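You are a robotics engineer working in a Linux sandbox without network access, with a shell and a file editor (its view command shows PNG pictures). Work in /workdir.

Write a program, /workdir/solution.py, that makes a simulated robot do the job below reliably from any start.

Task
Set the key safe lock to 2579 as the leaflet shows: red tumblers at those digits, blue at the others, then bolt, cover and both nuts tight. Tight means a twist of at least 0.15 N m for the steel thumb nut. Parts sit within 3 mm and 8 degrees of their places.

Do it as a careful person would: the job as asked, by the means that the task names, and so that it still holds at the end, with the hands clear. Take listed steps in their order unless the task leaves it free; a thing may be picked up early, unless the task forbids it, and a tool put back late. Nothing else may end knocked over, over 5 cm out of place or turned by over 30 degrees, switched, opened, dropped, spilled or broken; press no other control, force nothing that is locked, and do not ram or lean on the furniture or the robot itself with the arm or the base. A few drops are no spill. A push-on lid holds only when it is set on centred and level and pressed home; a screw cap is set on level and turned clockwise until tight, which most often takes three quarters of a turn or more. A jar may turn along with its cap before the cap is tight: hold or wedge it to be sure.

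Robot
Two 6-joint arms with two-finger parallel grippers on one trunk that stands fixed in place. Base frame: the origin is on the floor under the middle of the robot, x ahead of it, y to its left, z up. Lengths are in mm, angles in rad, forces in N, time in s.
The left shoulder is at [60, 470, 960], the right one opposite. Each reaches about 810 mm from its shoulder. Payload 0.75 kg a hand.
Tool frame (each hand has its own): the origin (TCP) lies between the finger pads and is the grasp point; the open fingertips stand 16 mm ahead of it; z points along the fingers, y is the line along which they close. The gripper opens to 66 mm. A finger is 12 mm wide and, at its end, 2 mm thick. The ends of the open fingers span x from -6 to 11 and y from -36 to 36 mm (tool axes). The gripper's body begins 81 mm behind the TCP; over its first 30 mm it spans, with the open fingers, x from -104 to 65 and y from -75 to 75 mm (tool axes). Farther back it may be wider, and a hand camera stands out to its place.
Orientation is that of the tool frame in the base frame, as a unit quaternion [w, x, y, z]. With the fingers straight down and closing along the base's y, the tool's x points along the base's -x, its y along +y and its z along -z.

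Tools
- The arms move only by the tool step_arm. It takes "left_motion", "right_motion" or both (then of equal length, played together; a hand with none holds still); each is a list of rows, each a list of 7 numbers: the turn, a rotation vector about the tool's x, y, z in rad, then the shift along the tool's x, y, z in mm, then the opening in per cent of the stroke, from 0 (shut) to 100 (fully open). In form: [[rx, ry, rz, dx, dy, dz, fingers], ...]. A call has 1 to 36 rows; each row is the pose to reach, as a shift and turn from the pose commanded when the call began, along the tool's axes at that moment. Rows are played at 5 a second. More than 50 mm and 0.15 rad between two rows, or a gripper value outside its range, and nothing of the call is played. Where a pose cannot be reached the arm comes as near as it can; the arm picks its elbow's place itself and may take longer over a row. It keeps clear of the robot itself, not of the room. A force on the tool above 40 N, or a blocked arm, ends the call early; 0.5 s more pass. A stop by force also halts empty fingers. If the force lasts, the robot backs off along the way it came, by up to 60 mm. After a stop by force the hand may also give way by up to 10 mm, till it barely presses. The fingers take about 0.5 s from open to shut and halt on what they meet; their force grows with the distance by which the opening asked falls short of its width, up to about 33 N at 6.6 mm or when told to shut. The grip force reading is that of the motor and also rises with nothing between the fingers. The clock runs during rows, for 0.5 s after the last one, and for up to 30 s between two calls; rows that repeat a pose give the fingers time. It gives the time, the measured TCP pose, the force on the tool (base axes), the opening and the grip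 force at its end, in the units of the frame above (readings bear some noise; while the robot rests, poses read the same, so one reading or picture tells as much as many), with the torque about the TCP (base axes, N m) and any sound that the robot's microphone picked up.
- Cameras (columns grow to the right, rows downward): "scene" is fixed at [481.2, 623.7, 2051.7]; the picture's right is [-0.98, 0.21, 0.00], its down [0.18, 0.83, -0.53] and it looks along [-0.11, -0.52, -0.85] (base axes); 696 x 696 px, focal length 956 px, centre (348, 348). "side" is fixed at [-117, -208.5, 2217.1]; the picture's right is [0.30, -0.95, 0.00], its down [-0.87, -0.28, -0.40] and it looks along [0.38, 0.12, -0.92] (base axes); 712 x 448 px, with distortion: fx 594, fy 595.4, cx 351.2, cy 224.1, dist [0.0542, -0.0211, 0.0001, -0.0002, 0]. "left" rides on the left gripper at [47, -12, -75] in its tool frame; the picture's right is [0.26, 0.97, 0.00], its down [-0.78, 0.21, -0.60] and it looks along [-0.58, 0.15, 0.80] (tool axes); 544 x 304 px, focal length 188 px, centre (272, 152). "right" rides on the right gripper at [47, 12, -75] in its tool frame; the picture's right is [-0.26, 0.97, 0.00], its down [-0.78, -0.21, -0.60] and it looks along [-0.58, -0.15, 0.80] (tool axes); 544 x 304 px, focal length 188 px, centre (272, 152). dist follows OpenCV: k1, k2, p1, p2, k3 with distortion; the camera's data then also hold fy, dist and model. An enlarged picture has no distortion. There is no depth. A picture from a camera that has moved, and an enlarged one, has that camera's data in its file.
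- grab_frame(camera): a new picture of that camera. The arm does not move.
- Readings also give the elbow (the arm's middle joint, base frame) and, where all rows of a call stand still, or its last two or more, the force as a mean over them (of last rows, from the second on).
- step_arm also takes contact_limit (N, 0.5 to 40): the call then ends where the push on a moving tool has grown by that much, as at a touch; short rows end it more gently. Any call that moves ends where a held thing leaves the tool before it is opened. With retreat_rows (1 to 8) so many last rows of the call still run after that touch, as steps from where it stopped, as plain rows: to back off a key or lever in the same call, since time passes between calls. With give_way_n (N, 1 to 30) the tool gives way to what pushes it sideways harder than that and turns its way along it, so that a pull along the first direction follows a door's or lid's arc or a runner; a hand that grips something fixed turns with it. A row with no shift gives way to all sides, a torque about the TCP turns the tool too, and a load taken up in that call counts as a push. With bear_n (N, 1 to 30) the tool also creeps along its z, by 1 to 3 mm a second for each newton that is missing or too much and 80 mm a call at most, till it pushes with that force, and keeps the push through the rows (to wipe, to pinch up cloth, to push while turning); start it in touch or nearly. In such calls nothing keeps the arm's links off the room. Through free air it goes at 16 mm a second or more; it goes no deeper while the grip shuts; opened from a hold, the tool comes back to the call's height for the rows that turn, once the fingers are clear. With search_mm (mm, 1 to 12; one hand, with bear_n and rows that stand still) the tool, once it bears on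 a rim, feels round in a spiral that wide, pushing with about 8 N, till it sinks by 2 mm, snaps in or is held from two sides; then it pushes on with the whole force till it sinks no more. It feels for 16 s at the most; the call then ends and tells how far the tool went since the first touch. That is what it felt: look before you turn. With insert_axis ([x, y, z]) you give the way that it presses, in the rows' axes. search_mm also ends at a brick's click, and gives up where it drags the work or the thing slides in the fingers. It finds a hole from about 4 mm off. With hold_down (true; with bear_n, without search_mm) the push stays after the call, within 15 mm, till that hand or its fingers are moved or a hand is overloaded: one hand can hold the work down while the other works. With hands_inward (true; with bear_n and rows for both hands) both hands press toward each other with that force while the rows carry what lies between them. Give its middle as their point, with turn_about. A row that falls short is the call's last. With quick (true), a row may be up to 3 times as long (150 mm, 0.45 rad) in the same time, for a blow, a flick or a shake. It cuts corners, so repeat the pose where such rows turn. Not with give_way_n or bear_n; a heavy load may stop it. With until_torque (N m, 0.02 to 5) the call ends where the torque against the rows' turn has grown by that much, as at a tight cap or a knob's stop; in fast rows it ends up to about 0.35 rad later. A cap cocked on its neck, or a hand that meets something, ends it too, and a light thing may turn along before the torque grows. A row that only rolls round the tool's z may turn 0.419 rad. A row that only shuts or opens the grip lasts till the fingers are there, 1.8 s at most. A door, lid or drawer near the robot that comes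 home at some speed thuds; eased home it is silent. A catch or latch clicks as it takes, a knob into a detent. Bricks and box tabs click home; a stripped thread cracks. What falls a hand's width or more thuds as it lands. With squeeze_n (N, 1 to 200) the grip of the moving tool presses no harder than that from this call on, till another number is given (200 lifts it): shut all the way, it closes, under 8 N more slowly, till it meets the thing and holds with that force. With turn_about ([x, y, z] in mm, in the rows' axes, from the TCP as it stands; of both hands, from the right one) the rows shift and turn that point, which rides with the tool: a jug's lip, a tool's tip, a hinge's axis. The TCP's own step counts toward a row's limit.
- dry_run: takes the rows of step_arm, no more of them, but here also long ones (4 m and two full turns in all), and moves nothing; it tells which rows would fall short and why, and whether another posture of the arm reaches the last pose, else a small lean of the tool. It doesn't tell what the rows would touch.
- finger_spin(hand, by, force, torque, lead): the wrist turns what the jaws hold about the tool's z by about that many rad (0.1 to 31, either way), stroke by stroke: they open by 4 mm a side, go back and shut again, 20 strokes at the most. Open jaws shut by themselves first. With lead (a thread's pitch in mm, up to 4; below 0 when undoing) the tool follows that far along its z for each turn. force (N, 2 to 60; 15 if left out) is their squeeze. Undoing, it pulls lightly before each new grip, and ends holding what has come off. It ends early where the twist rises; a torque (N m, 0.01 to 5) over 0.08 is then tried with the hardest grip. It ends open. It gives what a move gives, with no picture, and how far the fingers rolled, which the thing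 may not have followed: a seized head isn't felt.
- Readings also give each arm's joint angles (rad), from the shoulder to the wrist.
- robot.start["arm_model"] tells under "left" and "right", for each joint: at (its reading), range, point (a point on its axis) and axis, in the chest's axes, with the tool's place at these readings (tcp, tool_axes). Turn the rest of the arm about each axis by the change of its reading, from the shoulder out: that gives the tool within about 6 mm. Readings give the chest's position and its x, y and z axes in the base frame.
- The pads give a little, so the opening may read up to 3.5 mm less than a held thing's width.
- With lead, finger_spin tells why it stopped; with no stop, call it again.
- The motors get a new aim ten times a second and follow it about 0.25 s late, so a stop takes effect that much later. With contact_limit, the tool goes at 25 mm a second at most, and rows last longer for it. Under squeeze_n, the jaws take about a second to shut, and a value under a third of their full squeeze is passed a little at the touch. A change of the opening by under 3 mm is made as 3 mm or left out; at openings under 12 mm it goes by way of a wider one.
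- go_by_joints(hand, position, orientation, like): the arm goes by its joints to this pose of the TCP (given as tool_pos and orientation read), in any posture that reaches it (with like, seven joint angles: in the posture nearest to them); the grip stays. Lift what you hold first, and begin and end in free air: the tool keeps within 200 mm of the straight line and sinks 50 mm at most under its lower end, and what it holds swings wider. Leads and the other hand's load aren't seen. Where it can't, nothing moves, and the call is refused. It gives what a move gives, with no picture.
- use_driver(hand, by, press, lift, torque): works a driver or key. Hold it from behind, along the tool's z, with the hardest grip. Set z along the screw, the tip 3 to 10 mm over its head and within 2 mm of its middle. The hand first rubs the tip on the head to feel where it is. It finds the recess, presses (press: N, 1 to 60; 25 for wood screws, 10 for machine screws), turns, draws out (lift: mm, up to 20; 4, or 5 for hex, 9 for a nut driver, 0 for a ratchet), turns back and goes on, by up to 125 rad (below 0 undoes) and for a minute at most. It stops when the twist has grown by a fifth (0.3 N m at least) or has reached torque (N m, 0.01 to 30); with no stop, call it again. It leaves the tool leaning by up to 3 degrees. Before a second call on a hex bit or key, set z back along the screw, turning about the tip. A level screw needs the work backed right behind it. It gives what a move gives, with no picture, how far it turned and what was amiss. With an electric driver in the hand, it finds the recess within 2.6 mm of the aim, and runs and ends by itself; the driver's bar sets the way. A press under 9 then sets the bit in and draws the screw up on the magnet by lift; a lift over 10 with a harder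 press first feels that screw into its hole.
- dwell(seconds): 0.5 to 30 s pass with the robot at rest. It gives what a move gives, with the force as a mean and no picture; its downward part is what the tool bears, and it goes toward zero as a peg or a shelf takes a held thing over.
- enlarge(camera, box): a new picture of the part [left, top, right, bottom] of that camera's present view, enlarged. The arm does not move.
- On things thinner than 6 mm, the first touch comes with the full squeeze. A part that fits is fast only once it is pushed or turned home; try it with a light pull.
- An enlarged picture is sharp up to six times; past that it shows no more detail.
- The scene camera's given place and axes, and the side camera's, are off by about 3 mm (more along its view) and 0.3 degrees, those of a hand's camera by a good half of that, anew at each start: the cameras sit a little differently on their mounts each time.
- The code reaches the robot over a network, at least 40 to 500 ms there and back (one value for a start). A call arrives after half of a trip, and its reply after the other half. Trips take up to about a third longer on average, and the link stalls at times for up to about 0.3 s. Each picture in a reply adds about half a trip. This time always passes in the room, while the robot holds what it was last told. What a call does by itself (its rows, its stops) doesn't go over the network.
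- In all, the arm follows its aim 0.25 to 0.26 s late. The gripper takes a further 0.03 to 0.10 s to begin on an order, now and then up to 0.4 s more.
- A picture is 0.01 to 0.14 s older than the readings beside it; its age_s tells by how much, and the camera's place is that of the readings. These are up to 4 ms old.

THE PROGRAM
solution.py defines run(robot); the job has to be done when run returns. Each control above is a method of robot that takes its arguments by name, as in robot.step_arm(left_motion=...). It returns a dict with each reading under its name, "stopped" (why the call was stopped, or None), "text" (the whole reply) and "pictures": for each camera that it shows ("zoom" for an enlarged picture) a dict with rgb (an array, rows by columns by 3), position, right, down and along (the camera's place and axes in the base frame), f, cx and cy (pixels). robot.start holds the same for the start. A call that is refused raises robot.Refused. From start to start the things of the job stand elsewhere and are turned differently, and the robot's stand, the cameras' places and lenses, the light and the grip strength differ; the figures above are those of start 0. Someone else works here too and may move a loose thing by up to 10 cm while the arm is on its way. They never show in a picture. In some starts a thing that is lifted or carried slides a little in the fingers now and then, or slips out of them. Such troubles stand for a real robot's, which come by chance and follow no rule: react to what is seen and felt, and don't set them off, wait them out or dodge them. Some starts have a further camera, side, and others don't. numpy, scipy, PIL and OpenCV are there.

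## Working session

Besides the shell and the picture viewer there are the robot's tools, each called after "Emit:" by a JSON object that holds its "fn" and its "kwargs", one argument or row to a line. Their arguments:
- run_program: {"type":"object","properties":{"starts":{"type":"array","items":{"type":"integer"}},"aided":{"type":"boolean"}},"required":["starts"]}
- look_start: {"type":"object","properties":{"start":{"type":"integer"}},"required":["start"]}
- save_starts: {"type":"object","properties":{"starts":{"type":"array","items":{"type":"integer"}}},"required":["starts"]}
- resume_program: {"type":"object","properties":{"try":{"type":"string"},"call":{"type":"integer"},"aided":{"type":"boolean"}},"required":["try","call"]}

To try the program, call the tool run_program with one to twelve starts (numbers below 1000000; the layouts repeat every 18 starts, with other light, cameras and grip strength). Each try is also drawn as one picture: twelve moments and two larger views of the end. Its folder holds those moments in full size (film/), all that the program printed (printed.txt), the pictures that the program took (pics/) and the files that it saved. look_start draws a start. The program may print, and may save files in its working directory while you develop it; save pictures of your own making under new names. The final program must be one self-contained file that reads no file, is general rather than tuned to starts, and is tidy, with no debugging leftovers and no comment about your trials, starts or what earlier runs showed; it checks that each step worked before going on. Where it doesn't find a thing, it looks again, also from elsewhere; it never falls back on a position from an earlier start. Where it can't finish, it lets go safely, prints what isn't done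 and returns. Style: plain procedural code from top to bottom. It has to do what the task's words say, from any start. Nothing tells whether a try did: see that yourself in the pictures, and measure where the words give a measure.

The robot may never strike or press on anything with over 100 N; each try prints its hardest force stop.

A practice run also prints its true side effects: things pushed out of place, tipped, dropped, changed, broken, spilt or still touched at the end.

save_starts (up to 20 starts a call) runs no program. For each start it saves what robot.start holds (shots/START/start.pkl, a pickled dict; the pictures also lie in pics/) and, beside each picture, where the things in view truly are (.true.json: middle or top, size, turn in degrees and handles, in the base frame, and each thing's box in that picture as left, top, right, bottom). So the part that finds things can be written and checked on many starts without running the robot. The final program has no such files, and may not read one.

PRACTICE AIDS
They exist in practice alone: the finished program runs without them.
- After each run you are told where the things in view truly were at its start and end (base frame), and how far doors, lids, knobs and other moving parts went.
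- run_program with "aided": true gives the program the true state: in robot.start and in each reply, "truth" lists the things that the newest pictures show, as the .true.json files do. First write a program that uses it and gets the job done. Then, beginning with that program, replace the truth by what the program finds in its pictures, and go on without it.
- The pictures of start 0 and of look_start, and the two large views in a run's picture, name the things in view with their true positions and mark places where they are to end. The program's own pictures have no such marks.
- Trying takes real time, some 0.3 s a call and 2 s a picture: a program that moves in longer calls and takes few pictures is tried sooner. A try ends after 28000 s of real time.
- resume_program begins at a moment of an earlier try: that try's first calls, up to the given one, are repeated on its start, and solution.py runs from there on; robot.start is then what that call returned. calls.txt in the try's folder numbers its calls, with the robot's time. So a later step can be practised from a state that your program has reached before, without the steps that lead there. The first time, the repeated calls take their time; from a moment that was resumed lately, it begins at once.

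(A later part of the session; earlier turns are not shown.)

```bash
cd /workdir && cat src/10_geometry.py; ls runs/030_start45 | head -20; grep -c "passed its limit" runs/02[34]_start*/trace.txt; grep "passed its limit" runs/02[34]_start*/trace.txt | cut -c1-170
```

```text
"""Set the key safe lock to 2579: red tumblers, blue tumblers, bolt, cover, two nuts.

Lengths are in mm and angles in rad. A pose is a 4 x 4 matrix. A body is a pose and half sizes.
"""
from functools import lru_cache
from itertools import product
from types import SimpleNamespace

import cv2
import numpy as np
from scipy.optimize import least_squares
from scipy.sparse import csr_matrix
from scipy.sparse.csgraph import dijkstra
from scipy.spatial.transform import Rotation

X, Y, Z = np.eye(3)
CORNERS = np.array(list(product((-1.0, 1.0), repeat=3)))

BENCH = 905.0                                   # height of the bench top
DOOR_TOP = BENCH + 28
STROKE = 66.0                                   # widest opening of the fingers
TIP = np.array([4.1, 0.0, 15.5])                # middle of the fingers' ends, tool frame
SIDE = {"left": -1, "right": 1}
JOINT_LOW = np.array([-2.0, -1.75, 0.45, -1.9, 0.25, -3.0])
JOINT_HIGH = np.array([2.0, 1.18, 2.7, 1.9, 2.15, 3.0])
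UPPER_ARM, BEND, FOREARM, HAND = np.hypot(300, 60), np.arctan2(60, 300), 300.0, 200.0

cell = SimpleNamespace()                        # the robot and all that is known of the bench


# ---------------------------------------------------------------- poses

def turn(vector):
    return cv2.Rodrigues(np.array(vector, float))[0]


def turn_vector(rotation):
    return Rotation.from_matrix(rotation).as_rotvec()


def pose(position=(0, 0, 0), rotation=np.eye(3)):
    result = np.eye(4)
    result[:3, :3], result[:3, 3] = rotation, position
    return result


def inverse(frame):
    return np.linalg.inv(frame)


def mapped(frame, points):
    return np.asarray(points, float) @ frame[:3, :3].T + frame[:3, 3]


def shifted(frame, shift):
    return pose(shift) @ frame


def nudged(frame, change):
    """The pose after a shift and a turn along its own axes."""
    return frame @ pose(change[:3], turn(change[3:]))


def change_between(first, second):
    relative = inverse(first) @ second
    return np.r_[relative[:3, 3], turn_vector(relative[:3, :3])]


def unit(vectors):
    return vectors / (np.linalg.norm(vectors, axis=-1, keepdims=True) + 1e-12)


def distance_to_body(body, points):
    """Distance of points from a box, negative inside."""
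    frame, half = body
    beyond = np.abs((points - frame[:3, 3]) @ frame[:3, :3]) - half
    return np.linalg.norm(np.maximum(beyond, 0), axis=-1) + np.minimum(beyond.max(-1), 0)


# ---------------------------------------------------------------- the arms' geometry

def shoulder(hand):
    return np.array([60.0, -470.0 * SIDE[hand], 960.0])


def tool_as_read(hand, joints):
    side = SIDE[hand]
    waist = turn(Z * side * joints[0])
    forearm = waist @ turn(Y * (joints[1] + joints[2]))
    tool = forearm @ turn(Z * side * joints[3]) @ turn(Y * joints[4]) @ turn(Z * side * joints[5])
    elbow = shoulder(hand) + waist @ turn(Y * joints[1]) @ [60.0, 0.0, 300.0]
    return pose(elbow + FOREARM * forearm[:, 2] + HAND * tool[:, 2], tool)


def joints_as_read(hand, tool):
    """Joint angles for a tool pose; beyond reach, the elbow's angle is below its range."""
    wrist = tool[:3, 3] - HAND * tool[:3, 2] - shoulder(hand)
    cosine = min(1.0, (wrist @ wrist - UPPER_ARM ** 2 - FOREARM ** 2) / (2 * UPPER_ARM * FOREARM))
    elbow, waist = np.arccos(cosine), np.arctan2(wrist[1], wrist[0])
    lean = (np.arctan2(np.hypot(*wrist[:2]), wrist[2])
            - np.arctan2(FOREARM * np.sin(elbow), UPPER_ARM + FOREARM * cosine))
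    rest = (turn(Z * waist) @ turn(Y * (lean + elbow))).T @ tool[:3, :3]
    side = SIDE[hand]
    return np.array([side * waist, lean - BEND, elbow + BEND, side * np.arctan2(rest[1, 2], rest[0, 2]),
                     np.arccos(np.clip(rest[2, 2], -1, 1)), side * np.arctan2(rest[2, 1], -rest[2, 0])])


def joint_errors(joints, errors):
    """True minus read angles: an offset for each joint, and sag that grows with gravity's lever."""
    upper, fore = np.sin(joints[1] + BEND), np.sin(joints[1] + joints[2])
    tilt = np.sin(joints[1] + joints[2] + joints[4])
    levers = [0, upper + 0.7 * fore, fore + 0.2 * tilt, np.sin(joints[3]), tilt, 0]
    return errors[:6] + errors[6:12] * levers


def true_tool(hand, joints, errors=None):
    errors = cell.arms[hand].errors if errors is None else errors
    return shifted(tool_as_read(hand, joints + joint_errors(joints, errors)), errors[12:15])


def joints_for(hand, tool):
    """The readings at which the tool truly has this pose."""
    errors = cell.arms[hand].errors
    angles = joints_as_read(hand, shifted(tool, -errors[12:15]))
    return angles - joint_errors(angles - joint_errors(angles, errors), errors)


def slack(joints):
    """How far the joints are from the nearest end of their ranges."""
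    return min((joints - JOINT_LOW).min(), (JOINT_HIGH - joints).min())


def within_reach(hand, tool, point):
    """The tool pose, leaned a little about one of its points where the arm would be stretched too far."""
    pivot = mapped(tool, point)
    lean = pose(pivot, turn(0.005 * unit(np.cross(pivot - shoulder(hand), Z)))) @ pose(-pivot)
    for _ in range(10):
        if joints_for(hand, tool)[2] < JOINT_LOW[2] - 0.04:
            tool = lean @ tool
    return tool


def nominal_mount(hand):
    side = SIDE[hand]
    right, along = unit(np.array([-0.256 * side, 0.9667, 0])), unit(np.array([-0.577, -0.153 * side, 0.8023]))
    down = unit(np.cross(along, right))
    return pose([47.2, 12.24 * side, -75.0], np.column_stack([np.cross(down, along), down, along]))


def camera_mount(hand, errors=None):
    errors = cell.arms[hand].errors if errors is None else errors
    return shifted(nudged(nominal_mount(hand), np.r_[0, 0, 0, errors[18:21]]), errors[15:18])


def finger_section(height):
    """Ranges of x and of y (from the pad outward) that a finger takes up so far above its end."""
    front = 9.05 + 0.21 * height + 0.35 * np.clip(height - 52, 0, 16)
    return (max(-0.85 - 0.35 * height, -28), front), (0.1 * height, min(1.65 + 0.4 * height, 24))


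@lru_cache(maxsize=64)
def hand_points(opening):
    """Points on the hand in the tool frame, and the room that each of them needs."""
    points = []
    for height in (0, 3, 6, 10, 14, 18, 23, 28, 34, 42, 52, 66, 80):
        (back, front), pad = finger_section(height)
        for x, y, sign in product(np.linspace(back, front, 4), pad, (-1, 1)):
            points.append([x, sign * (opening / 2 + y), TIP[2] - height, 0.06 * height])
    points += [[x, y, z, 8] for x, z in ((-18, -80), (18, -80), (-33, -100), (33, -100))
               for y in (-75, -38, 0, 38, 75)]
    points += [[x, y, z, 8] for x, z in ((56, -73), (65, -86)) for y in (-22, 0, 22)]
    points += [[x, y, z, 8] for x, z in ((-100, -92), (-113, -115), (-72, -137), (-62, -110)) for y in (-24, 24)]
    points += [[x, y, z, 15] for x, y, z in product((-35, 35), (-35, 35), (-150, -200))]
    points = np.array(points)
    return points[:, :3], points[:, 3]


def clearance(tool, points, room, bodies, cap=25.0):
    """The least gap between points that ride on the tool and the bodies, beyond the room they need."""
    where = mapped(tool, points)
    low, high = where.min(0) - cap - 15, where.max(0) + cap + 15
    gap = cap
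    for frame, half in bodies:
        extent = np.abs(frame[:3, :3]) @ half
        if np.all(frame[:3, 3] + extent > low) and np.all(frame[:3, 3] - extent < high):
            gap = min(gap, (distance_to_body((frame, half), where) - room).min())
    return gap
calls.txt
film
film.png
pics
printed.txt
solution.py
runs/023_start25/trace.txt:0
runs/023_start27/trace.txt:0
runs/023_start32/trace.txt:0
runs/023_start34/trace.txt:0
runs/023_start35/trace.txt:0
runs/023_start37/trace.txt:0
runs/023_start38/trace.txt:0
runs/023_start39/trace.txt:0
runs/023_start54/trace.txt:0
runs/023_start58/trace.txt:0
runs/023_start59/trace.txt:0
runs/023_start62/trace.txt:0
runs/024_start20/trace.txt:0
runs/024_start42/trace.txt:0
runs/024_start46/trace.txt:0
runs/024_start47/trace.txt:0
runs/024_start48/trace.txt:0
runs/024_start49/trace.txt:1
runs/024_start51/trace.txt:0
runs/024_start53/trace.txt:14
runs/024_start67/trace.txt:0
runs/024_start76/trace.txt:0
runs/024_start77/trace.txt:0
runs/024_start95/trace.txt:1
runs/024_start49/trace.txt:[1072 1997s] !! step_arm stopped in row 5 (right hand): the force on the tool passed its limit at 40 N (the readings are from after the stop); 
runs/024_start53/trace.txt:[886 1708s] !! step_arm stopped in row 2 (right hand): the force on the tool passed its limit at 40 N (the readings are from after the stop); t
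runs/024_start53/trace.txt:[887 1714s] !! step_arm stopped in row 20 (right hand): the force on the tool passed its limit at 40 N (the readings are from after the stop); 
runs/024_start53/trace.txt:[893 1727s] !! step_arm stopped in row 19 (right hand): the force on the tool passed its limit at 40 N (the readings are from after the stop); 
runs/024_start53/trace.txt:[921 1794s] !! step_arm stopped in row 6 (right hand): the force on the tool passed its limit at 40 N (the readings are from after the stop); t
runs/024_start53/trace.txt:[946 1824s] !! step_arm stopped in row 2 (right hand): the force on the tool passed its limit at 40 N (the readings are from after the stop); t
runs/024_start53/trace.txt:[947 1829s] !! step_arm stopped in row 20 (right hand): the force on the tool passed its limit at 40 N (the readings are from after the stop); 
runs/024_start53/trace.txt:[953 1840s] !! step_arm stopped in row 10 (right hand): the force on the tool passed its limit at 40 N (the readings are from after the stop); 
runs/024_start53/trace.txt:[976 1886s] !! step_arm stopped in row 18 (right hand): the force on the tool passed its limit at 40 N (the readings are from after the stop); 
runs/024_start53/trace.txt:[993 1914s] !! step_arm stopped in row 4 (right hand): the force on the tool passed its limit at 40 N (the readings are from after the stop); t
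runs/024_start53/trace.txt:[996 1918s] !! step_arm stopped in row 2 (right hand): the force on the tool passed its limit at 40 N (the readings are from after the stop); t
runs/024_start53/trace.txt:[1006 1929s] !! step_arm stopped in row 5 (right hand): the force on the tool passed its limit at 40 N (the readings are from after the stop); 
runs/024_start53/trace.txt:[1020 1952s] !! step_arm stopped in row 11 (right hand): the force on the tool passed its limit at 40 N (the readings are from after the stop);
runs/024_start53/trace.txt:[1033 1968s] !! step_arm stopped in row 5 (right hand): the force on the tool passed its limit at 40 N (the readings are from after the stop); 
runs/024_start53/trace.txt:[1099 2074s] !! step_arm stopped in row 9 (right hand): the force on the tool passed its limit at 40 N (the readings are from after the stop); 
runs/024_start95/trace.txt:[1012 1801s] !! step_arm stopped in row 4 (right hand): the force on the tool passed its limit at 40 N (the readings are from after the stop); 
```

```bash
cd /workdir && cat pics.py t67.py; ls runs/030_start45/pics | tail -60 | tr '\n' ' '; sed -n 725,800p runs/030_start45/calls.txt | tr '\n' ';'
```

```text
import sys,glob,os,numpy as np
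from PIL import Image
from tools_view import sheet
def table(run):
    P=sorted((f for f in glob.glob(f'runs/{run}/pics/*.png') if not os.path.basename(f).startswith('000')),key=lambda f:int(os.path.basename(f).split('_')[0]))
    C=[l.split() for l in open(f'runs/{run}/calls.txt') if 'enlarge' in l or 'grab' in l]
    return {int(c[0]):(f,float(c[1])) for c,f in zip(C,P)}
if __name__=='__main__':
    run=sys.argv[1]; T=table(run); ims=[];L=[]
    for n in sys.argv[2:]:
        f,t=T[int(n)]; ims.append(np.array(Image.open(f).convert('RGB'))); L.append(f'{n} {t:.0f}s')
    sheet(ims,3,labels=L,gamma=.55)
import json,sys
from PIL import Image
from pics import table
from dev import *
def getview(run,n,opening=35,hand='right'):
    f=table(run)[n][0]; j=json.load(open(f[:-3]+'json')); j['rgb']=np.array(Image.open(f).convert('RGB'))
    F=pose(j['position'],Rotation.from_matrix(np.column_stack([j['right'],j['down'],j['along']])).as_matrix())
    tool=F@inverse(nominal_mount(hand)); a=cell.arms[hand]; a.joints=joints_as_read(hand,tool); a.opening=opening
    return as_view(hand,j)
SEAT=pose(np.mean(STUDS,axis=0)+COVER[2]*Z)
if __name__=='__main__':
    ims=[]
    for n,op in [(643,50),(660,21),(664,21),(668,21),(676,21),(1331,50),(1347,21),(2119,50)]:
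        v=getview('030_start45',n,op); door=pose([373,-196 if n<1000 else -204,933])
        both=np.vstack([EDGES['cover']])
        hide_behind(v,[])
        c=locate([v],'cover',door@SEAT,v.frame,[8,8,8,.05,.05,.05],2.5,8)
        d0=c.frame@inverse(SEAT)
        hide_behind(v,bodies_of([thing('cover',c.frame)]),1.0)
        d=locate([v],'door',d0,d0,[2,2,2,.003,.003,.003],1.0,6)
        hide_behind(v,[])
        print(n,'cover %.2f %3.0f door %.2f %3.0f'%(c.share,c.length,d.share,d.length),change_between(d.frame@SEAT,c.frame)*[1,1,1,1e3,1e3,1e3])
        ims.append(overlay(v,[('cover',c.frame),('door',d.frame)]))
    sheet(ims,3,gamma=.6)
796_zoom.json 796_zoom.png 804_zoom.json 804_zoom.png 810_zoom.json 810_zoom.png 816_zoom.json 816_zoom.png 822_zoom.json 822_zoom.png 828_zoom.json 828_zoom.png 834_zoom.json 834_zoom.png 841_zoom.json 841_zoom.png 847_zoom.json 847_zoom.png 853_zoom.json 853_zoom.png 859_zoom.json 859_zoom.png 865_zoom.json 865_zoom.png 871_zoom.json 871_zoom.png 877_zoom.json 877_zoom.png 883_zoom.json 883_zoom.png 889_zoom.json 889_zoom.png 895_zoom.json 895_zoom.png 901_zoom.json 901_zoom.png 910_zoom.json 910_zoom.png 916_zoom.json 916_zoom.png 922_zoom.json 922_zoom.png 934_zoom.json 934_zoom.png 940_zoom.json 940_zoom.png 954_zoom.json 954_zoom.png 960_zoom.json 960_zoom.png 966_zoom.json 966_zoom.png 973_zoom.json 973_zoom.png 983_zoom.json 983_zoom.png 989_zoom.json 989_zoom.png 995_zoom.json 995_zoom.png 725 1367.5 s step_arm;726 1368.6 s step_arm;727 1369.8 s step_arm;728 1370.7 s step_arm;729 1376.7 s step_arm;730 1381.4 s step_arm;731 1382.5 s step_arm;732 1383.8 s step_arm;733 1384.9 s step_arm;734 1385.9 s step_arm;735 1387.2 s step_arm;736 1388.2 s step_arm;737 1393.0 s step_arm;738 1393.2 s enlarge;739 1394.9 s step_arm;740 1401.2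 s step_arm;741 1406.0 s step_arm;742 1407.1 s step_arm;743 1408.5 s step_arm;744 1409.6 s step_arm;745 1414.4 s step_arm;746 1414.6 s enlarge;747 1416.5 s step_arm;748 1419.2 s step_arm;749 1420.5 s step_arm;750 1421.5 s step_arm;751 1422.8 s step_arm;752 1423.1 s enlarge;753 1424.6 s step_arm;754 1425.8 s step_arm;755 1427.2 s step_arm;756 1428.1 s step_arm;757 1429.3 s step_arm;758 1429.6 s enlarge;759 1431.2 s step_arm;760 1432.3 s step_arm;761 1433.7 s step_arm;762 1434.6 s step_arm;763 1435.5 s step_arm;764 1435.8 s enlarge;765 1437.3 s step_arm;766 1438.6 s step_arm;767 1439.9 s step_arm;768 1440.9 s step_arm;769 1441.8 s step_arm;770 1442.0 s enlarge;771 1443.6 s step_arm;772 1444.9 s step_arm;773 1446.2 s step_arm;774 1447.2 s step_arm;775 1448.2 s step_arm;776 1448.4 s enlarge;777 1450.0 s step_arm;778 1451.2 s step_arm;779 1452.6 s step_arm;780 1453.5 s step_arm;781 1454.4 s step_arm;782 1454.6 s enlarge;783 1456.2 s step_arm;784 1457.6 s step_arm;785 1459.0 s step_arm;786 1459.9 s step_arm;787 1460.9 s step_arm;788 1461.1 s enlarge;789 1462.7 s step_arm;790 1463.9 s step_arm;791 1465.1 s step_arm;792 1466.0 s step_arm;793 1467.0 s step_arm;794 1467.2 s enlarge;795 1468.8 s step_arm;796 1470.1 s step_arm;797 1471.4 s step_arm;798 1472.3 s step_arm;799 1473.3 s step_arm;800 1473.5 s enlarge;
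```

```bash
cd /workdir && cat src/45_survey.py src/50_plan.py src/37_find.py
```

```text
# ---------------------------------------------------------------- the survey

COUNTS = {"block": 1, "tray": 1, "cover": 1, "red": 4, "blue": 6, "bolt": 1, "nut": 2}
SEARCH_STEP = {"block": 6, "tray": 8, "cover": 5, "red": 2, "blue": 2, "bolt": 3, "nut": 2}
LEAST_SCORE = {"block": 0.33, "tray": 0.25, "cover": 0.35, "red": 0.15, "blue": 0.15, "bolt": 0.2, "nut": 0.14}
WORK_AREA = (-130, 200), (-390, 490)                    # round the door's first place, in its frame


def thing(kind, frame):
    return SimpleNamespace(kind=kind, frame=frame, seated=False, failures=0, notch=0.0)


def things_of(*kinds):
    return [thing for thing in cell.things if thing.kind in kinds]


def door_in_scene():
    """The door and the leaflet behind it, if the scene camera shows them."""
    view = take("scene")
    places = grid(np.arange(250, 650, 3), np.arange(-450, 300, 3), DOOR_TOP)
    rough = best_matches([view], "door", poses_at(places, (-0.06, 0, 0.06)), 2.0, 8, height_doubt=0.01)[0]
    close = take("scene", mapped(rough.frame, CORNERS * [70, 130, 0]))
    shifts = mapped(rough.frame, grid(np.arange(-10, 11), np.arange(-50, 51), 0))
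    door = best_matches([close], "door", poses_at(shifts, [yaw_of(rough.frame)]), 1.0, 5, height_doubt=0.01)[0]
    if door.score < 0.4 or door.share < 0.65:
        return []
    frame = pose([*door.frame[:2, 3], DOOR_TOP], turn(Z * yaw_of(door.frame)))
    places = mapped(frame, grid(np.arange(50, 200, 5), np.arange(-150, 250, 5), BENCH - DOOR_TOP))
    leaflet = best_matches([view], "leaflet", poses_at(places, np.arange(-0.12, 0.13, 0.04)), 4, 6, 0.01)[0]
    return [thing("door", frame), thing("leaflet", leaflet.frame)] if leaflet.score > 0.4 else []


def find_door():
    """Find the door, whose place anchors everything else; move the arms aside if they hide it."""
    for x, y in ((250, 470), (170, 150), (340, 750)):
        for hand in SIDE:
            travel(hand, joints_as_read(hand, pose([x, -y * SIDE[hand], 1100], FINGERS_DOWN)))
        cell.things = door_in_scene()
        if cell.things:
            cell.door, cell.origin = cell.things[0], cell.things[0].frame
            cell.things.append(thing("neighbour", cell.door.frame))
            return True
    return False


def learn_arm(hand, target):
    """Calibrate an arm on its own fingers and on a thing of known pose, seen from several sides."""
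    arm = cell.arms[hand]
    note_fingers(take(hand, mapped(tool_now(hand), FINGER_ENDS), 40))
    calibrate(hand)
    places = mapped(target.frame, grid(np.linspace(-55, 55, 7), np.linspace(-105, 105, 13), 0))
    bench, wood = bench_places((-110, 70), (-300, 400), 10), []
    for view in tour(hand, places, 200, 6):
        hide_behind(view, [])
        doubt = np.array([8, 8, 8, 0.07, 0.07, 0.07]) / (1 + min(2, len(arm.sightings)))
        found = locate([view], target.kind, target.frame, view.frame, doubt, 2.5, 6)
        if found.share > 0.7:
            note_sighting(view, target, found.frame)
            calibrate(hand)
        hide_behind(view, bodies_of(cell.things), 10)
        pixels, depth = project(view, bench[None])
        wood += list(sample(view.rgb, pixels)[in_sight(view, pixels, depth)])
    if wood:
        cell.wood[hand] = np.median(wood, axis=0)
    arm.ready = len(arm.sightings) >= 3


def bench_places(xs, ys, step):
    """Places on the bench round the door, but for those under the leaflet."""
    places = mapped(cell.origin, grid(np.arange(*xs, step), np.arange(*ys, step), BENCH - DOOR_TOP))
    for leaflet in things_of("leaflet"):
        local = mapped(inverse(leaflet.frame), places)
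        places = places[(local[:, 0] < 0) | (np.abs(local[:, 1]) > 210)]
    return places


def overlapping(kind, frame, things):
    core = mapped(frame, np.vstack([CORNERS, INSIDE]) * BOXES[kind][0][1] * 0.7)
    return any(distance_to_body(body, core).min() < 0 for body in bodies_of(things))


def on_top(places):
    """The places, raised onto the door, the block or the cover where one of them lies there."""
    places = places.copy()
    for flat in things_of("door", "block", "cover"):
        frame, half = bodies_of([flat])[0]
        under = np.all(np.abs(mapped(inverse(frame), places)[:, :2]) < half[:2], axis=1)
        places[under, 2] = np.maximum(places[under, 2], frame[2, 3] + half[2])
    return places


def sockets(kind):
    """The poses in which a part may stand in a hole or sit on a stud."""
    if kind == "nut":
        return [cell.door.frame @ pose(stud + (2 * COVER[2] + NUT[2] + rise) * Z) for stud in STUDS for rise in (1, 5)]
    if kind not in ("red", "blue"):
        return [cell.door.frame @ pose(POCKET)] if kind == "bolt" else []
    return ([block.frame @ pose(hole + 5 * Z) for block in things_of("block") for hole in BLOCK_HOLES]
            + [cell.door.frame @ pose(slot) for slot in SLOTS.values()])


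def forget(part):
    cell.things = [thing for thing in cell.things if thing is not part]


def drop_vanished(views, xs, ys):
    """Forget those loose things in this part of the bench at whose places the views show nothing like them."""
    for loose in [thing for thing in things_of(*COUNTS) if not thing.seated]:
        x, y, _ = mapped(inverse(cell.origin), loose.frame[:3, 3])
        for view in views:
            hide_behind(view, obstacles(loose))
        showing = [view for view in views if in_sight(view, *project(view, loose.frame[None, None, :3, 3]))]
        if (showing and xs[0] + 8 < x < xs[1] - 8 and ys[0] + 8 < y < ys[1] - 8
                and agreement(showing, loose.kind, [loose.frame], 2.0) < 0.05):
            trace("vanished", loose.kind, x, y)
            forget(loose)


def add_things(views, xs, ys):
    """Add to the known things those missing ones that the views show in this part of the bench."""
    for kind, count in COUNTS.items():
        missing, step = count - len(things_of(kind)), SEARCH_STEP[kind]
        if not missing:
            continue
        for view in views:
            hide_behind(view, bodies_of(cell.things))
        places = bench_places(xs, ys, step)
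        frames = resting_poses(views, kind, on_top(places) if step < 4 else places, step)
        for match in best_matches(views, kind, np.array([*frames, *sockets(kind)]), max(2, 0.7 * step),
                                  2 + 4 * missing):
            in_hole = any(np.linalg.norm((match.frame - socket)[:3, 3]) < 4 for socket in sockets(kind))
            others = things_of(*PEGS, "nut") if in_hole else cell.things
            if (match.score > LEAST_SCORE[kind] and len(things_of(kind)) < count
                    and not overlapping(kind, match.frame, others)):
                cell.things.append(thing(kind, match.frame))
                trace("found", kind, match.score, match.frame[:3, 3] - cell.door.frame[:3, 3], match.frame[2, :3])


def nearer_hand(place):
    ready = [hand for hand in SIDE if cell.arms[hand].ready]
    return min(ready, key=lambda hand: np.linalg.norm(place - shoulder(hand)))


def survey(xs, ys, count=3, distance=260):
    """Look over a part of the bench, strip by strip, and bring the known things up to date."""
    views, borders = [], np.linspace(*ys, int(np.ceil((ys[1] - ys[0]) / 225)) + 1)
    for strip in zip(borders, borders[1:]):
        places = bench_places(xs, strip, 15) + 15 * Z
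        if len(places):
            views += tour(nearer_hand(places.mean(0)), places, distance, count)
    drop_vanished(views, xs, ys)
    add_things(views, xs, ys)


def search_for(part):
    """Forget a part that is not where it should be, and look for it round there."""
    x, y, _ = mapped(inverse(cell.origin), part.frame[:3, 3])
    forget(part)
    survey((max(x - 110, WORK_AREA[0][0] - 20), x + 110), (y - 110, y + 110), 4, 220)
    for other in things_of(part.kind):
        if np.linalg.norm((other.frame - part.frame)[:2, 3]) < 8:
            other.failures = part.failures + 1


def note_door(seen):
    """The door lies loose on the bench: keep its pose, and that of all parts seated on it, up to date."""
    change = pose([*seen[:2, 3], DOOR_TOP], turn(Z * yaw_of(seen))) @ inverse(cell.door.frame)
    for moved in cell.things:
        if moved.seated or moved is cell.door:
            moved.frame = change @ moved.frame


def search_for_door():
    """Look for the door, or for the cover on it, round its last place."""
    mark = next((cover for cover in things_of("cover") if cover.seated), cell.door)
    places = mark.frame[:3, 3] + grid(*[np.arange(-108, 109, 4)] * 2, 0)
    views = list(tour(nearer_hand(mark.frame[:3, 3]), places[::13], 260, 3))
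    for view in views:
        hide_behind(view, [])
    frames = poses_at(places, yaw_of(mark.frame) + np.arange(-0.6, 0.61, 0.05))
    for match in best_matches(views, mark.kind, frames, 3, 8, 0.01)[:1]:
        trace("door search", match.score, match.share, match.frame[:3, 3] - mark.frame[:3, 3])
        if match.share > 0.5 and match.score > 0.2:
            note_door(match.frame @ inverse(mark.frame) @ cell.door.frame)


# ---------------------------------------------------------------- choosing grasps

SIXTEENTHS = np.array([pose(rotation=turn(Z * np.pi * index / 8)) for index in range(16)])
FINGER_PLAY = 9.0                               # by so much the fingers open wider than the part
GRIP_POINT = np.array([0, 0, TIP[2] - 4.5])     # on the roll axis, in the middle of the fingers' hold on a nut


def grips_for(part):
    """Rows of a closing direction, the width across it, and the height at which the part is held."""
    if part.kind in ("cover", "nut"):
        return [(X, 14, 11)] if part.kind == "cover" else [(Y, 22, 2.5)]
    sizes = 2 * BOXES[part.kind][0][1]
    grips = [(Y, sizes[1], 6), (X, sizes[0], 6)]
    return grips if part.frame[2, 2] > 0.9 else grips + [(Y, sizes[1], -6), (X, sizes[0], -6), (Z, sizes[2], 0)]


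def grasps_for(part):
    """All ways to hold a part: by either hand, pitched about the closing direction, deep or shallow."""
    upright = part.frame[2, 2] > 0.9
    pitches = np.arange(-50, 51, 5) if upright else np.arange(-180, 180, 7.5)
    point, grasps = TIP if part.kind != "nut" else GRIP_POINT if upright else GRIP_POINT + TIP * X, []
    for hand, (closing, width, height), pitch, short in product(SIDE, grips_for(part), pitches, (0, 2.5)):
        if cell.arms[hand].ready and not (short and upright):
            ahead = -X if closing is Z else -Z
            rotation = turn(closing * np.radians(pitch)) @ np.column_stack([np.cross(closing, ahead), closing, ahead])
            tool = pose(height * Z - rotation @ (point + short * Z), rotation)
            grasps.append(SimpleNamespace(hand=hand, tool=tool, width=width, short=short))
    return grasps


def alike_poses(kind, frame):
    """The poses in which the part looks the same."""
    return frame @ (SIXTEENTHS if kind == "nut" else SIXTEENTHS[::8])


def best_posture(kind, frame, grasp, bodies, care=1.0, depth=0.0):
    """The cost of holding the part in this pose, and the best of its alike poses to do it in.
    A part that goes into a seat is lined up depth above it."""
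    best, variants = (np.inf, frame), alike_poses(kind, frame)
    for variant, tool in zip(variants, pose(depth * Z) @ variants @ grasp.tool):
        if tool[2, 2] > -0.4 or abs(tool[2, 1]) > 0.5 or np.linalg.norm(
                tool[:3, 3] - HAND * tool[:3, 2] - shoulder(grasp.hand)) > UPPER_ARM + FOREARM + 20:
            continue
        joints = (joints_for if bodies else joints_as_read)(grasp.hand, tool)
        spare = slack(joints) if bodies else max(0.02, slack(joints) + 0.1) * (slack(joints) > -0.1)
        if spare < 0.02:
            continue
        cost = 1 + 2 * care * np.arccos(min(1, -tool[2, 2])) ** 2 + 0.03 / spare + 0.2 * grasp.short
        if bodies and cost < best[0]:
            points, room = hand_points(grasp.width + FINGER_PLAY)
            gap = min(clearance(true_tool(grasp.hand, raised(grasp.hand, joints, lift)), points, room, bodies, 12)
                      for lift in np.array([0, 6, 13, 22, 35]) - depth)
            cost += 4 / gap - 4 / 12 if gap > 0.8 else np.inf
        if cost < best[0]:
            best = cost, variant
    return best


def staging_poses(part):
    """Poses on free spots of the bench in which a part can be put down to be taken anew."""
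    spots, half = bench_places((cell.front, 130), (-230, 300), 12), BOXES[part.kind][0][1]
    reach = np.linalg.norm(half[:2])
    gaps = np.min([distance_to_body(body, spots + 10 * Z) for body in obstacles(part)[1:]], axis=0) - reach
    chosen = []
    for index in np.argsort(-np.minimum(gaps, 32) + 0.08 * spots[:, 0]):
        if gaps[index] > 12 and all(np.linalg.norm(spots[index] - other) > 45 for other in chosen):
            chosen.append(spots[index])
    rests = [np.eye(3)] if part.frame[2, 2] > 0.9 else RESTS[part.kind]
    frames = []
    for rest in rests:
        yaws = np.arange(12 if abs(rest[2, 2]) < 0.9 else 1 if part.kind == "nut" else 6) * np.pi / 6
        places = np.reshape(chosen[:30 if len(yaws) == 1 else 12], (-1, 3)) + Z * (np.abs(rest[2]) @ half)
        frames += list(poses_at(places, yaws, rest).astype(float))
    return frames


def cheapest_route(part, seat, stops):
    """The first move on the cheapest way of a part to its seat, by way of any of the stops."""
    frames = [part.frame, cell.door.frame @ seat.frame] + stops
    grasps, bodies, count = grasps_for(part), obstacles(part), len(frames)
    care = {"nut": 60.0, "cover": 10.0}.get(part.kind, 5.0)

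    def rate(index, grasp, bodies):
        if index != 1:
            return best_posture(part.kind, frames[index], grasp, bodies)
        cost, variant = best_posture(part.kind, frames[index], grasp, bodies, care, seat.depth)
        seen_end_on = unit(mapped(grasp.tool, nominal_mount(grasp.hand)[:3, 3]))[2] > 0.97
        return cost + 0.5 * (seen_end_on and part.kind in PEGS), variant

    graph, checked = np.zeros((count + len(grasps),) * 2), {}
    ways = np.array([grasp.tool[:3, 2] for grasp in grasps])
    for index, frame in enumerate(frames):
        for node in np.flatnonzero(np.minimum(ways @ frame[2, :3], ways @ (frame[2, :3] * [-1, -1, 1])) < -0.4):
            graph[index, count + node] = rate(index, grasps[node], bodies if index < 2 else [])[0]
    links_left = csr_matrix(np.where(np.isinf(graph), 0, graph))
    while True:
        costs, before = dijkstra(links_left, directed=False, indices=1, return_predecessors=True)
        if np.isinf(costs[0]):
            return None
        route = [0]
        while route[-1] != 1:
            route.append(before[route[-1]])
        links = [tuple(sorted(link)) for link in zip(route, route[1:])]
        if all(link in checked for link in links):
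            return SimpleNamespace(cost=costs[0], grasp=grasps[route[1] - count], start=checked[links[0]],
                                   end=checked[links[1]], final=route[2] == 1)
        for index, node in links:
            links_left[index, node], checked[index, node] = rate(index, grasps[node - count], bodies)


def plan_move(part, seat):
    """How to take the part, and where to: straight to its seat, or first to a better place on the bench."""
    direct = cheapest_route(part, seat, [])
    return direct if direct and direct.cost < 5 else cheapest_route(part, seat, staging_poses(part))


# ---------------------------------------------------------------- finding things

ON_WIDE_FACE, ON_NARROW_FACE = turn(X * np.pi / 2), turn(Y * np.pi / 2)
FLIP = pose(rotation=turn(X * np.pi))
PEGS = ("red", "blue", "bolt")
RESTS = {"nut": (np.eye(3), ON_NARROW_FACE, FLIP[:3, :3]),
         **dict.fromkeys(PEGS, (np.eye(3), ON_WIDE_FACE, ON_NARROW_FACE))}


def yaw_of(frame):
    return np.arctan2(frame[1, 0], frame[0, 0])


def grid(xs, ys, height):
    return np.stack(np.meshgrid(xs, ys, [height]), -1).reshape(-1, 3).astype(float)


def poses_at(places, yaws, rest=np.eye(3)):
    frames = np.float32([pose(rotation=turn(Z * yaw) @ rest) for yaw in yaws])[None].repeat(len(places), 0)
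    frames[:, :, :3, 3] = np.asarray(places)[:, None]
    return frames.reshape(-1, 4, 4)


def best_matches(views, kind, frames, blur, count, height_doubt=0.7):
    """Refine the most promising of the poses; the results come best first."""
    if not len(frames):
        return []
    order = np.argsort(-agreement(views, kind, frames, blur))[:20000]
    doubt, reaches = np.array([4, 4, height_doubt, 0.002, 0.002, 0.2]), blur * np.array([1.5, 1.0, 0.7, 0.5])
    matches = [fit(views, EDGES[kind], frame, pose(frame[:3, 3]), doubt, reaches=reaches)
               for frame in frames[order[spaced(frames[order], kind, 4 * blur, count)]]]
    scores = agreement(views, kind, [match.frame for match in matches], blur / 2, 300)
    for match, score in zip(matches, scores):
        match.score = score - 0.04 * (abs(match.frame[2, 2]) < 0.5)
    return sorted(matches, key=lambda match: -match.score)


def yaws_for(kind, rest, step):
    """The turns about the vertical that give a resting thing all of its looks."""
    if kind == "nut":
        return [0] if abs(rest[2, 2]) > 0.9 else np.arange(0, 2 * np.pi, step)
    return np.arange(0, np.pi, step)


def resting_poses(views, kind, places, step):
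    """The poses in which a thing may lie or stand on these places, as far as its colour shows there."""
    half, (colour, spots), frames = BOXES[kind][0][1], SPOTS[kind], []
    for rest in RESTS.get(kind, [np.eye(3)]):
        middle = Z * (np.abs(rest[2]) @ half)
        centres, probes = places + middle, spots if kind == "nut" else np.array([0 * middle, 0.8 * middle])
        if kind != "block":
            centres = centres[colour_share(views, colour, centres[:, None] + probes) > 0.33]
        frames.append(poses_at(centres, yaws_for(kind, rest, min(0.26, 1.3 * step / half[:2].max())), rest))
    frames = np.concatenate(frames)
    return frames[filled(views, kind, frames) > 0.25] if len(frames) else frames
```

```bash
cd /workdir && python t67.py; sed -n 40,110p src/30_vision.py
```

```text
643 cover 0.96 481 door 0.98 218 [ 0.1  -0.46  0.73 -1.87 -0.07  0.21]
660 cover 0.76 426 door 0.88 154 [-0.8   0.98  0.03 -0.15 -0.04  2.3 ]
664 cover 0.80 374 door 1.00 158 [ 0.38  3.57  0.05 -0.02 -0.01  2.77]
668 cover 0.84 423 door 1.00 154 [ 0.55  3.92 -0.   -0.27  0.01  8.7 ]
676 cover 0.83 370 door 0.93 158 [ 1.05  2.24  0.08  0.07 -0.01 -8.2 ]
1331 cover 0.84 284 door 0.97 248 [-0.28 -3.21  0.2  -0.01  0.78 -1.67]
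1347 cover 0.95 345 door 0.91 311 [ 2.67 -4.1  -0.54  0.88  1.16 -0.55]
2119 cover 0.95 441 door 0.87 353 [ 1.46 -2.96  5.48 -1.08  0.05 -0.61]


def box(centre, half):
    return pose(centre), np.array(half, float)


# The door's frame lies in the middle of its top face, with the digit 1 toward +x and +y.
SLOTS = {digit: np.array([17.0 if index < 5 else -17.0, 55.0 - 22 * (index % 5), 0])
         for index, digit in enumerate("1234567890")}
POCKET = np.array([0, -79.0, 0])
STUDS = [np.array([0, 75.0, 0]), np.array([0, -53.0, 0])]
STUD_HEIGHT = 31.0
BLOCK_HOLES = [np.array([x, y, 7.5]) for x in (-24.0, 24.0) for y in np.arange(-2, 3) * 34.0]
COVER_HOLES = [np.array([0, y, 9.0]) for y in (64.0, -64.0)]
TUMBLER, BOLT, NUT = np.array([6, 4, 14.0]), np.array([15, 7, 14.0]), np.array([11, 11, 7.5])
COVER, RIB, TRAY = np.array([29, 77, 9.0]), np.array([7, 25, 6.0]), np.array([60, 80, 22.0])
LEAFLET_LEAN = turn(Y * np.radians(30))         # its frame lies in the middle of its lower edge
LEAFLET_FACE = np.array([[0, 210, 0], [0, -210, 0], [0, -210, 306], [0, 210, 306.0]])

EDGES = {
    "door": np.vstack([box_edges([41, 93, 9], 4, 0.3, [0, 0, -9]), hole_edges(POCKET, 15.4, 7.4, 2.5)]
                      + [hole_edges(slot, 6.4, 4.4, 2.5) for slot in SLOTS.values()]),
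    "block": np.vstack([box_edges([43, 85, 7.5], 6)] + [hole_edges(hole, 6.8, 4.8, 4) for hole in BLOCK_HOLES]),
    "leaflet": np.vstack([straight_edge(LEAFLET_LEAN @ start, LEAFLET_LEAN @ end, -LEAFLET_LEAN[:, 0],
                                        -LEAFLET_LEAN[:, 0], 10)
                          for start, end in zip(LEAFLET_FACE, np.roll(LEAFLET_FACE, 1, axis=0))]),
    "tray": box_edges(TRAY, 8),
    "red": box_edges(TUMBLER, 1.2, 1.0),
    "blue": box_edges(TUMBLER, 1.2, 1.0),
    "bolt": box_edges(BOLT, 1.6, 1.0),
    "cover": np.vstack([box_edges(COVER, 3, 0.3), box_edges(RIB, 4, 0.8, [0, 0, 15])]
                       + [ring_edges(hole, 3.5, 16, wall=-1) for hole in COVER_HOLES]),
    "nut": np.vstack([ring_edges(7.5 * Z, 10.68, 56), ring_edges(-3.3 * Z, 11.2, 40, -Z),
                      ring_edges(7.5 * Z, 4.25, 24, wall=0), ring_edges(-7.5 * Z, 6.8, 28, -Z, 0),
                      ring_edges(-7.5 * Z, 3.8, 16, -Z, 0), knurl_edges()]),
}
EDGES["door"] = EDGES["door"][EDGES["door"][:, 2] > -1]
BOXES = {
    "door": [box([0, 0, -9], [41, 93, 9]), box([0, 0, -23], [44, 96, 5])]
            + [box(stud + Z * STUD_HEIGHT / 2, [3, 3, STUD_HEIGHT / 2]) for stud in STUDS],
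    "block": [box([0, 0, 0], [43, 85, 7.5])],
    "leaflet": [(pose(rotation=LEAFLET_LEAN) @ pose([40, 0, 153]), np.array([40, 210, 153.0])),
                box([120, 0, 90], [65, 210, 90])],
    "neighbour": [(pose([90, -600, -28], LEAFLET_LEAN) @ pose([60, 0, 153]), np.array([60, 240, 153.0]))],
    "tray": [box([0, 0, 0], TRAY)],
    "red": [box([0, 0, 0], TUMBLER)],
    "blue": [box([0, 0, 0], TUMBLER)],
    "bolt": [box([0, 0, 0], BOLT)],
    "cover": [box([0, 0, 0], COVER), box([0, 0, 15], RIB)],
    "nut": [box([0, 0, 0], NUT)],
}
INSIDE = np.array(list(product((-0.6, 0.6), (-0.5, 0.5), (-0.85, -0.3, 0.3, 0.85))))
SPOTS = {                                       # a thing's colour and where it shows
    "red": ("red", INSIDE * TUMBLER), "blue": ("blue", INSIDE * TUMBLER), "bolt": ("brass", INSIDE * BOLT),
    "cover": ("dark", np.roll(INSIDE, -1, axis=1) * COVER), "tray": ("grey", np.roll(INSIDE, -1, axis=1) * TRAY),
    "nut": ("grey", ring_edges(7.5 * Z, 7, 8)[:, :3]), "block": ("dark", np.array(BLOCK_HOLES)),
}


def bodies_of(things):
    return [(thing.frame @ frame, half) for thing in things for frame, half in BOXES[thing.kind]]


# ---------------------------------------------------------------- pictures

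def camera_frame(camera, picture):
    if camera in SIDE:
        return tool_now(camera) @ camera_mount(camera)
    axes = np.column_stack([picture["right"], picture["down"], picture["along"]])
    return pose(picture["position"], Rotation.from_matrix(axes).as_matrix())
```

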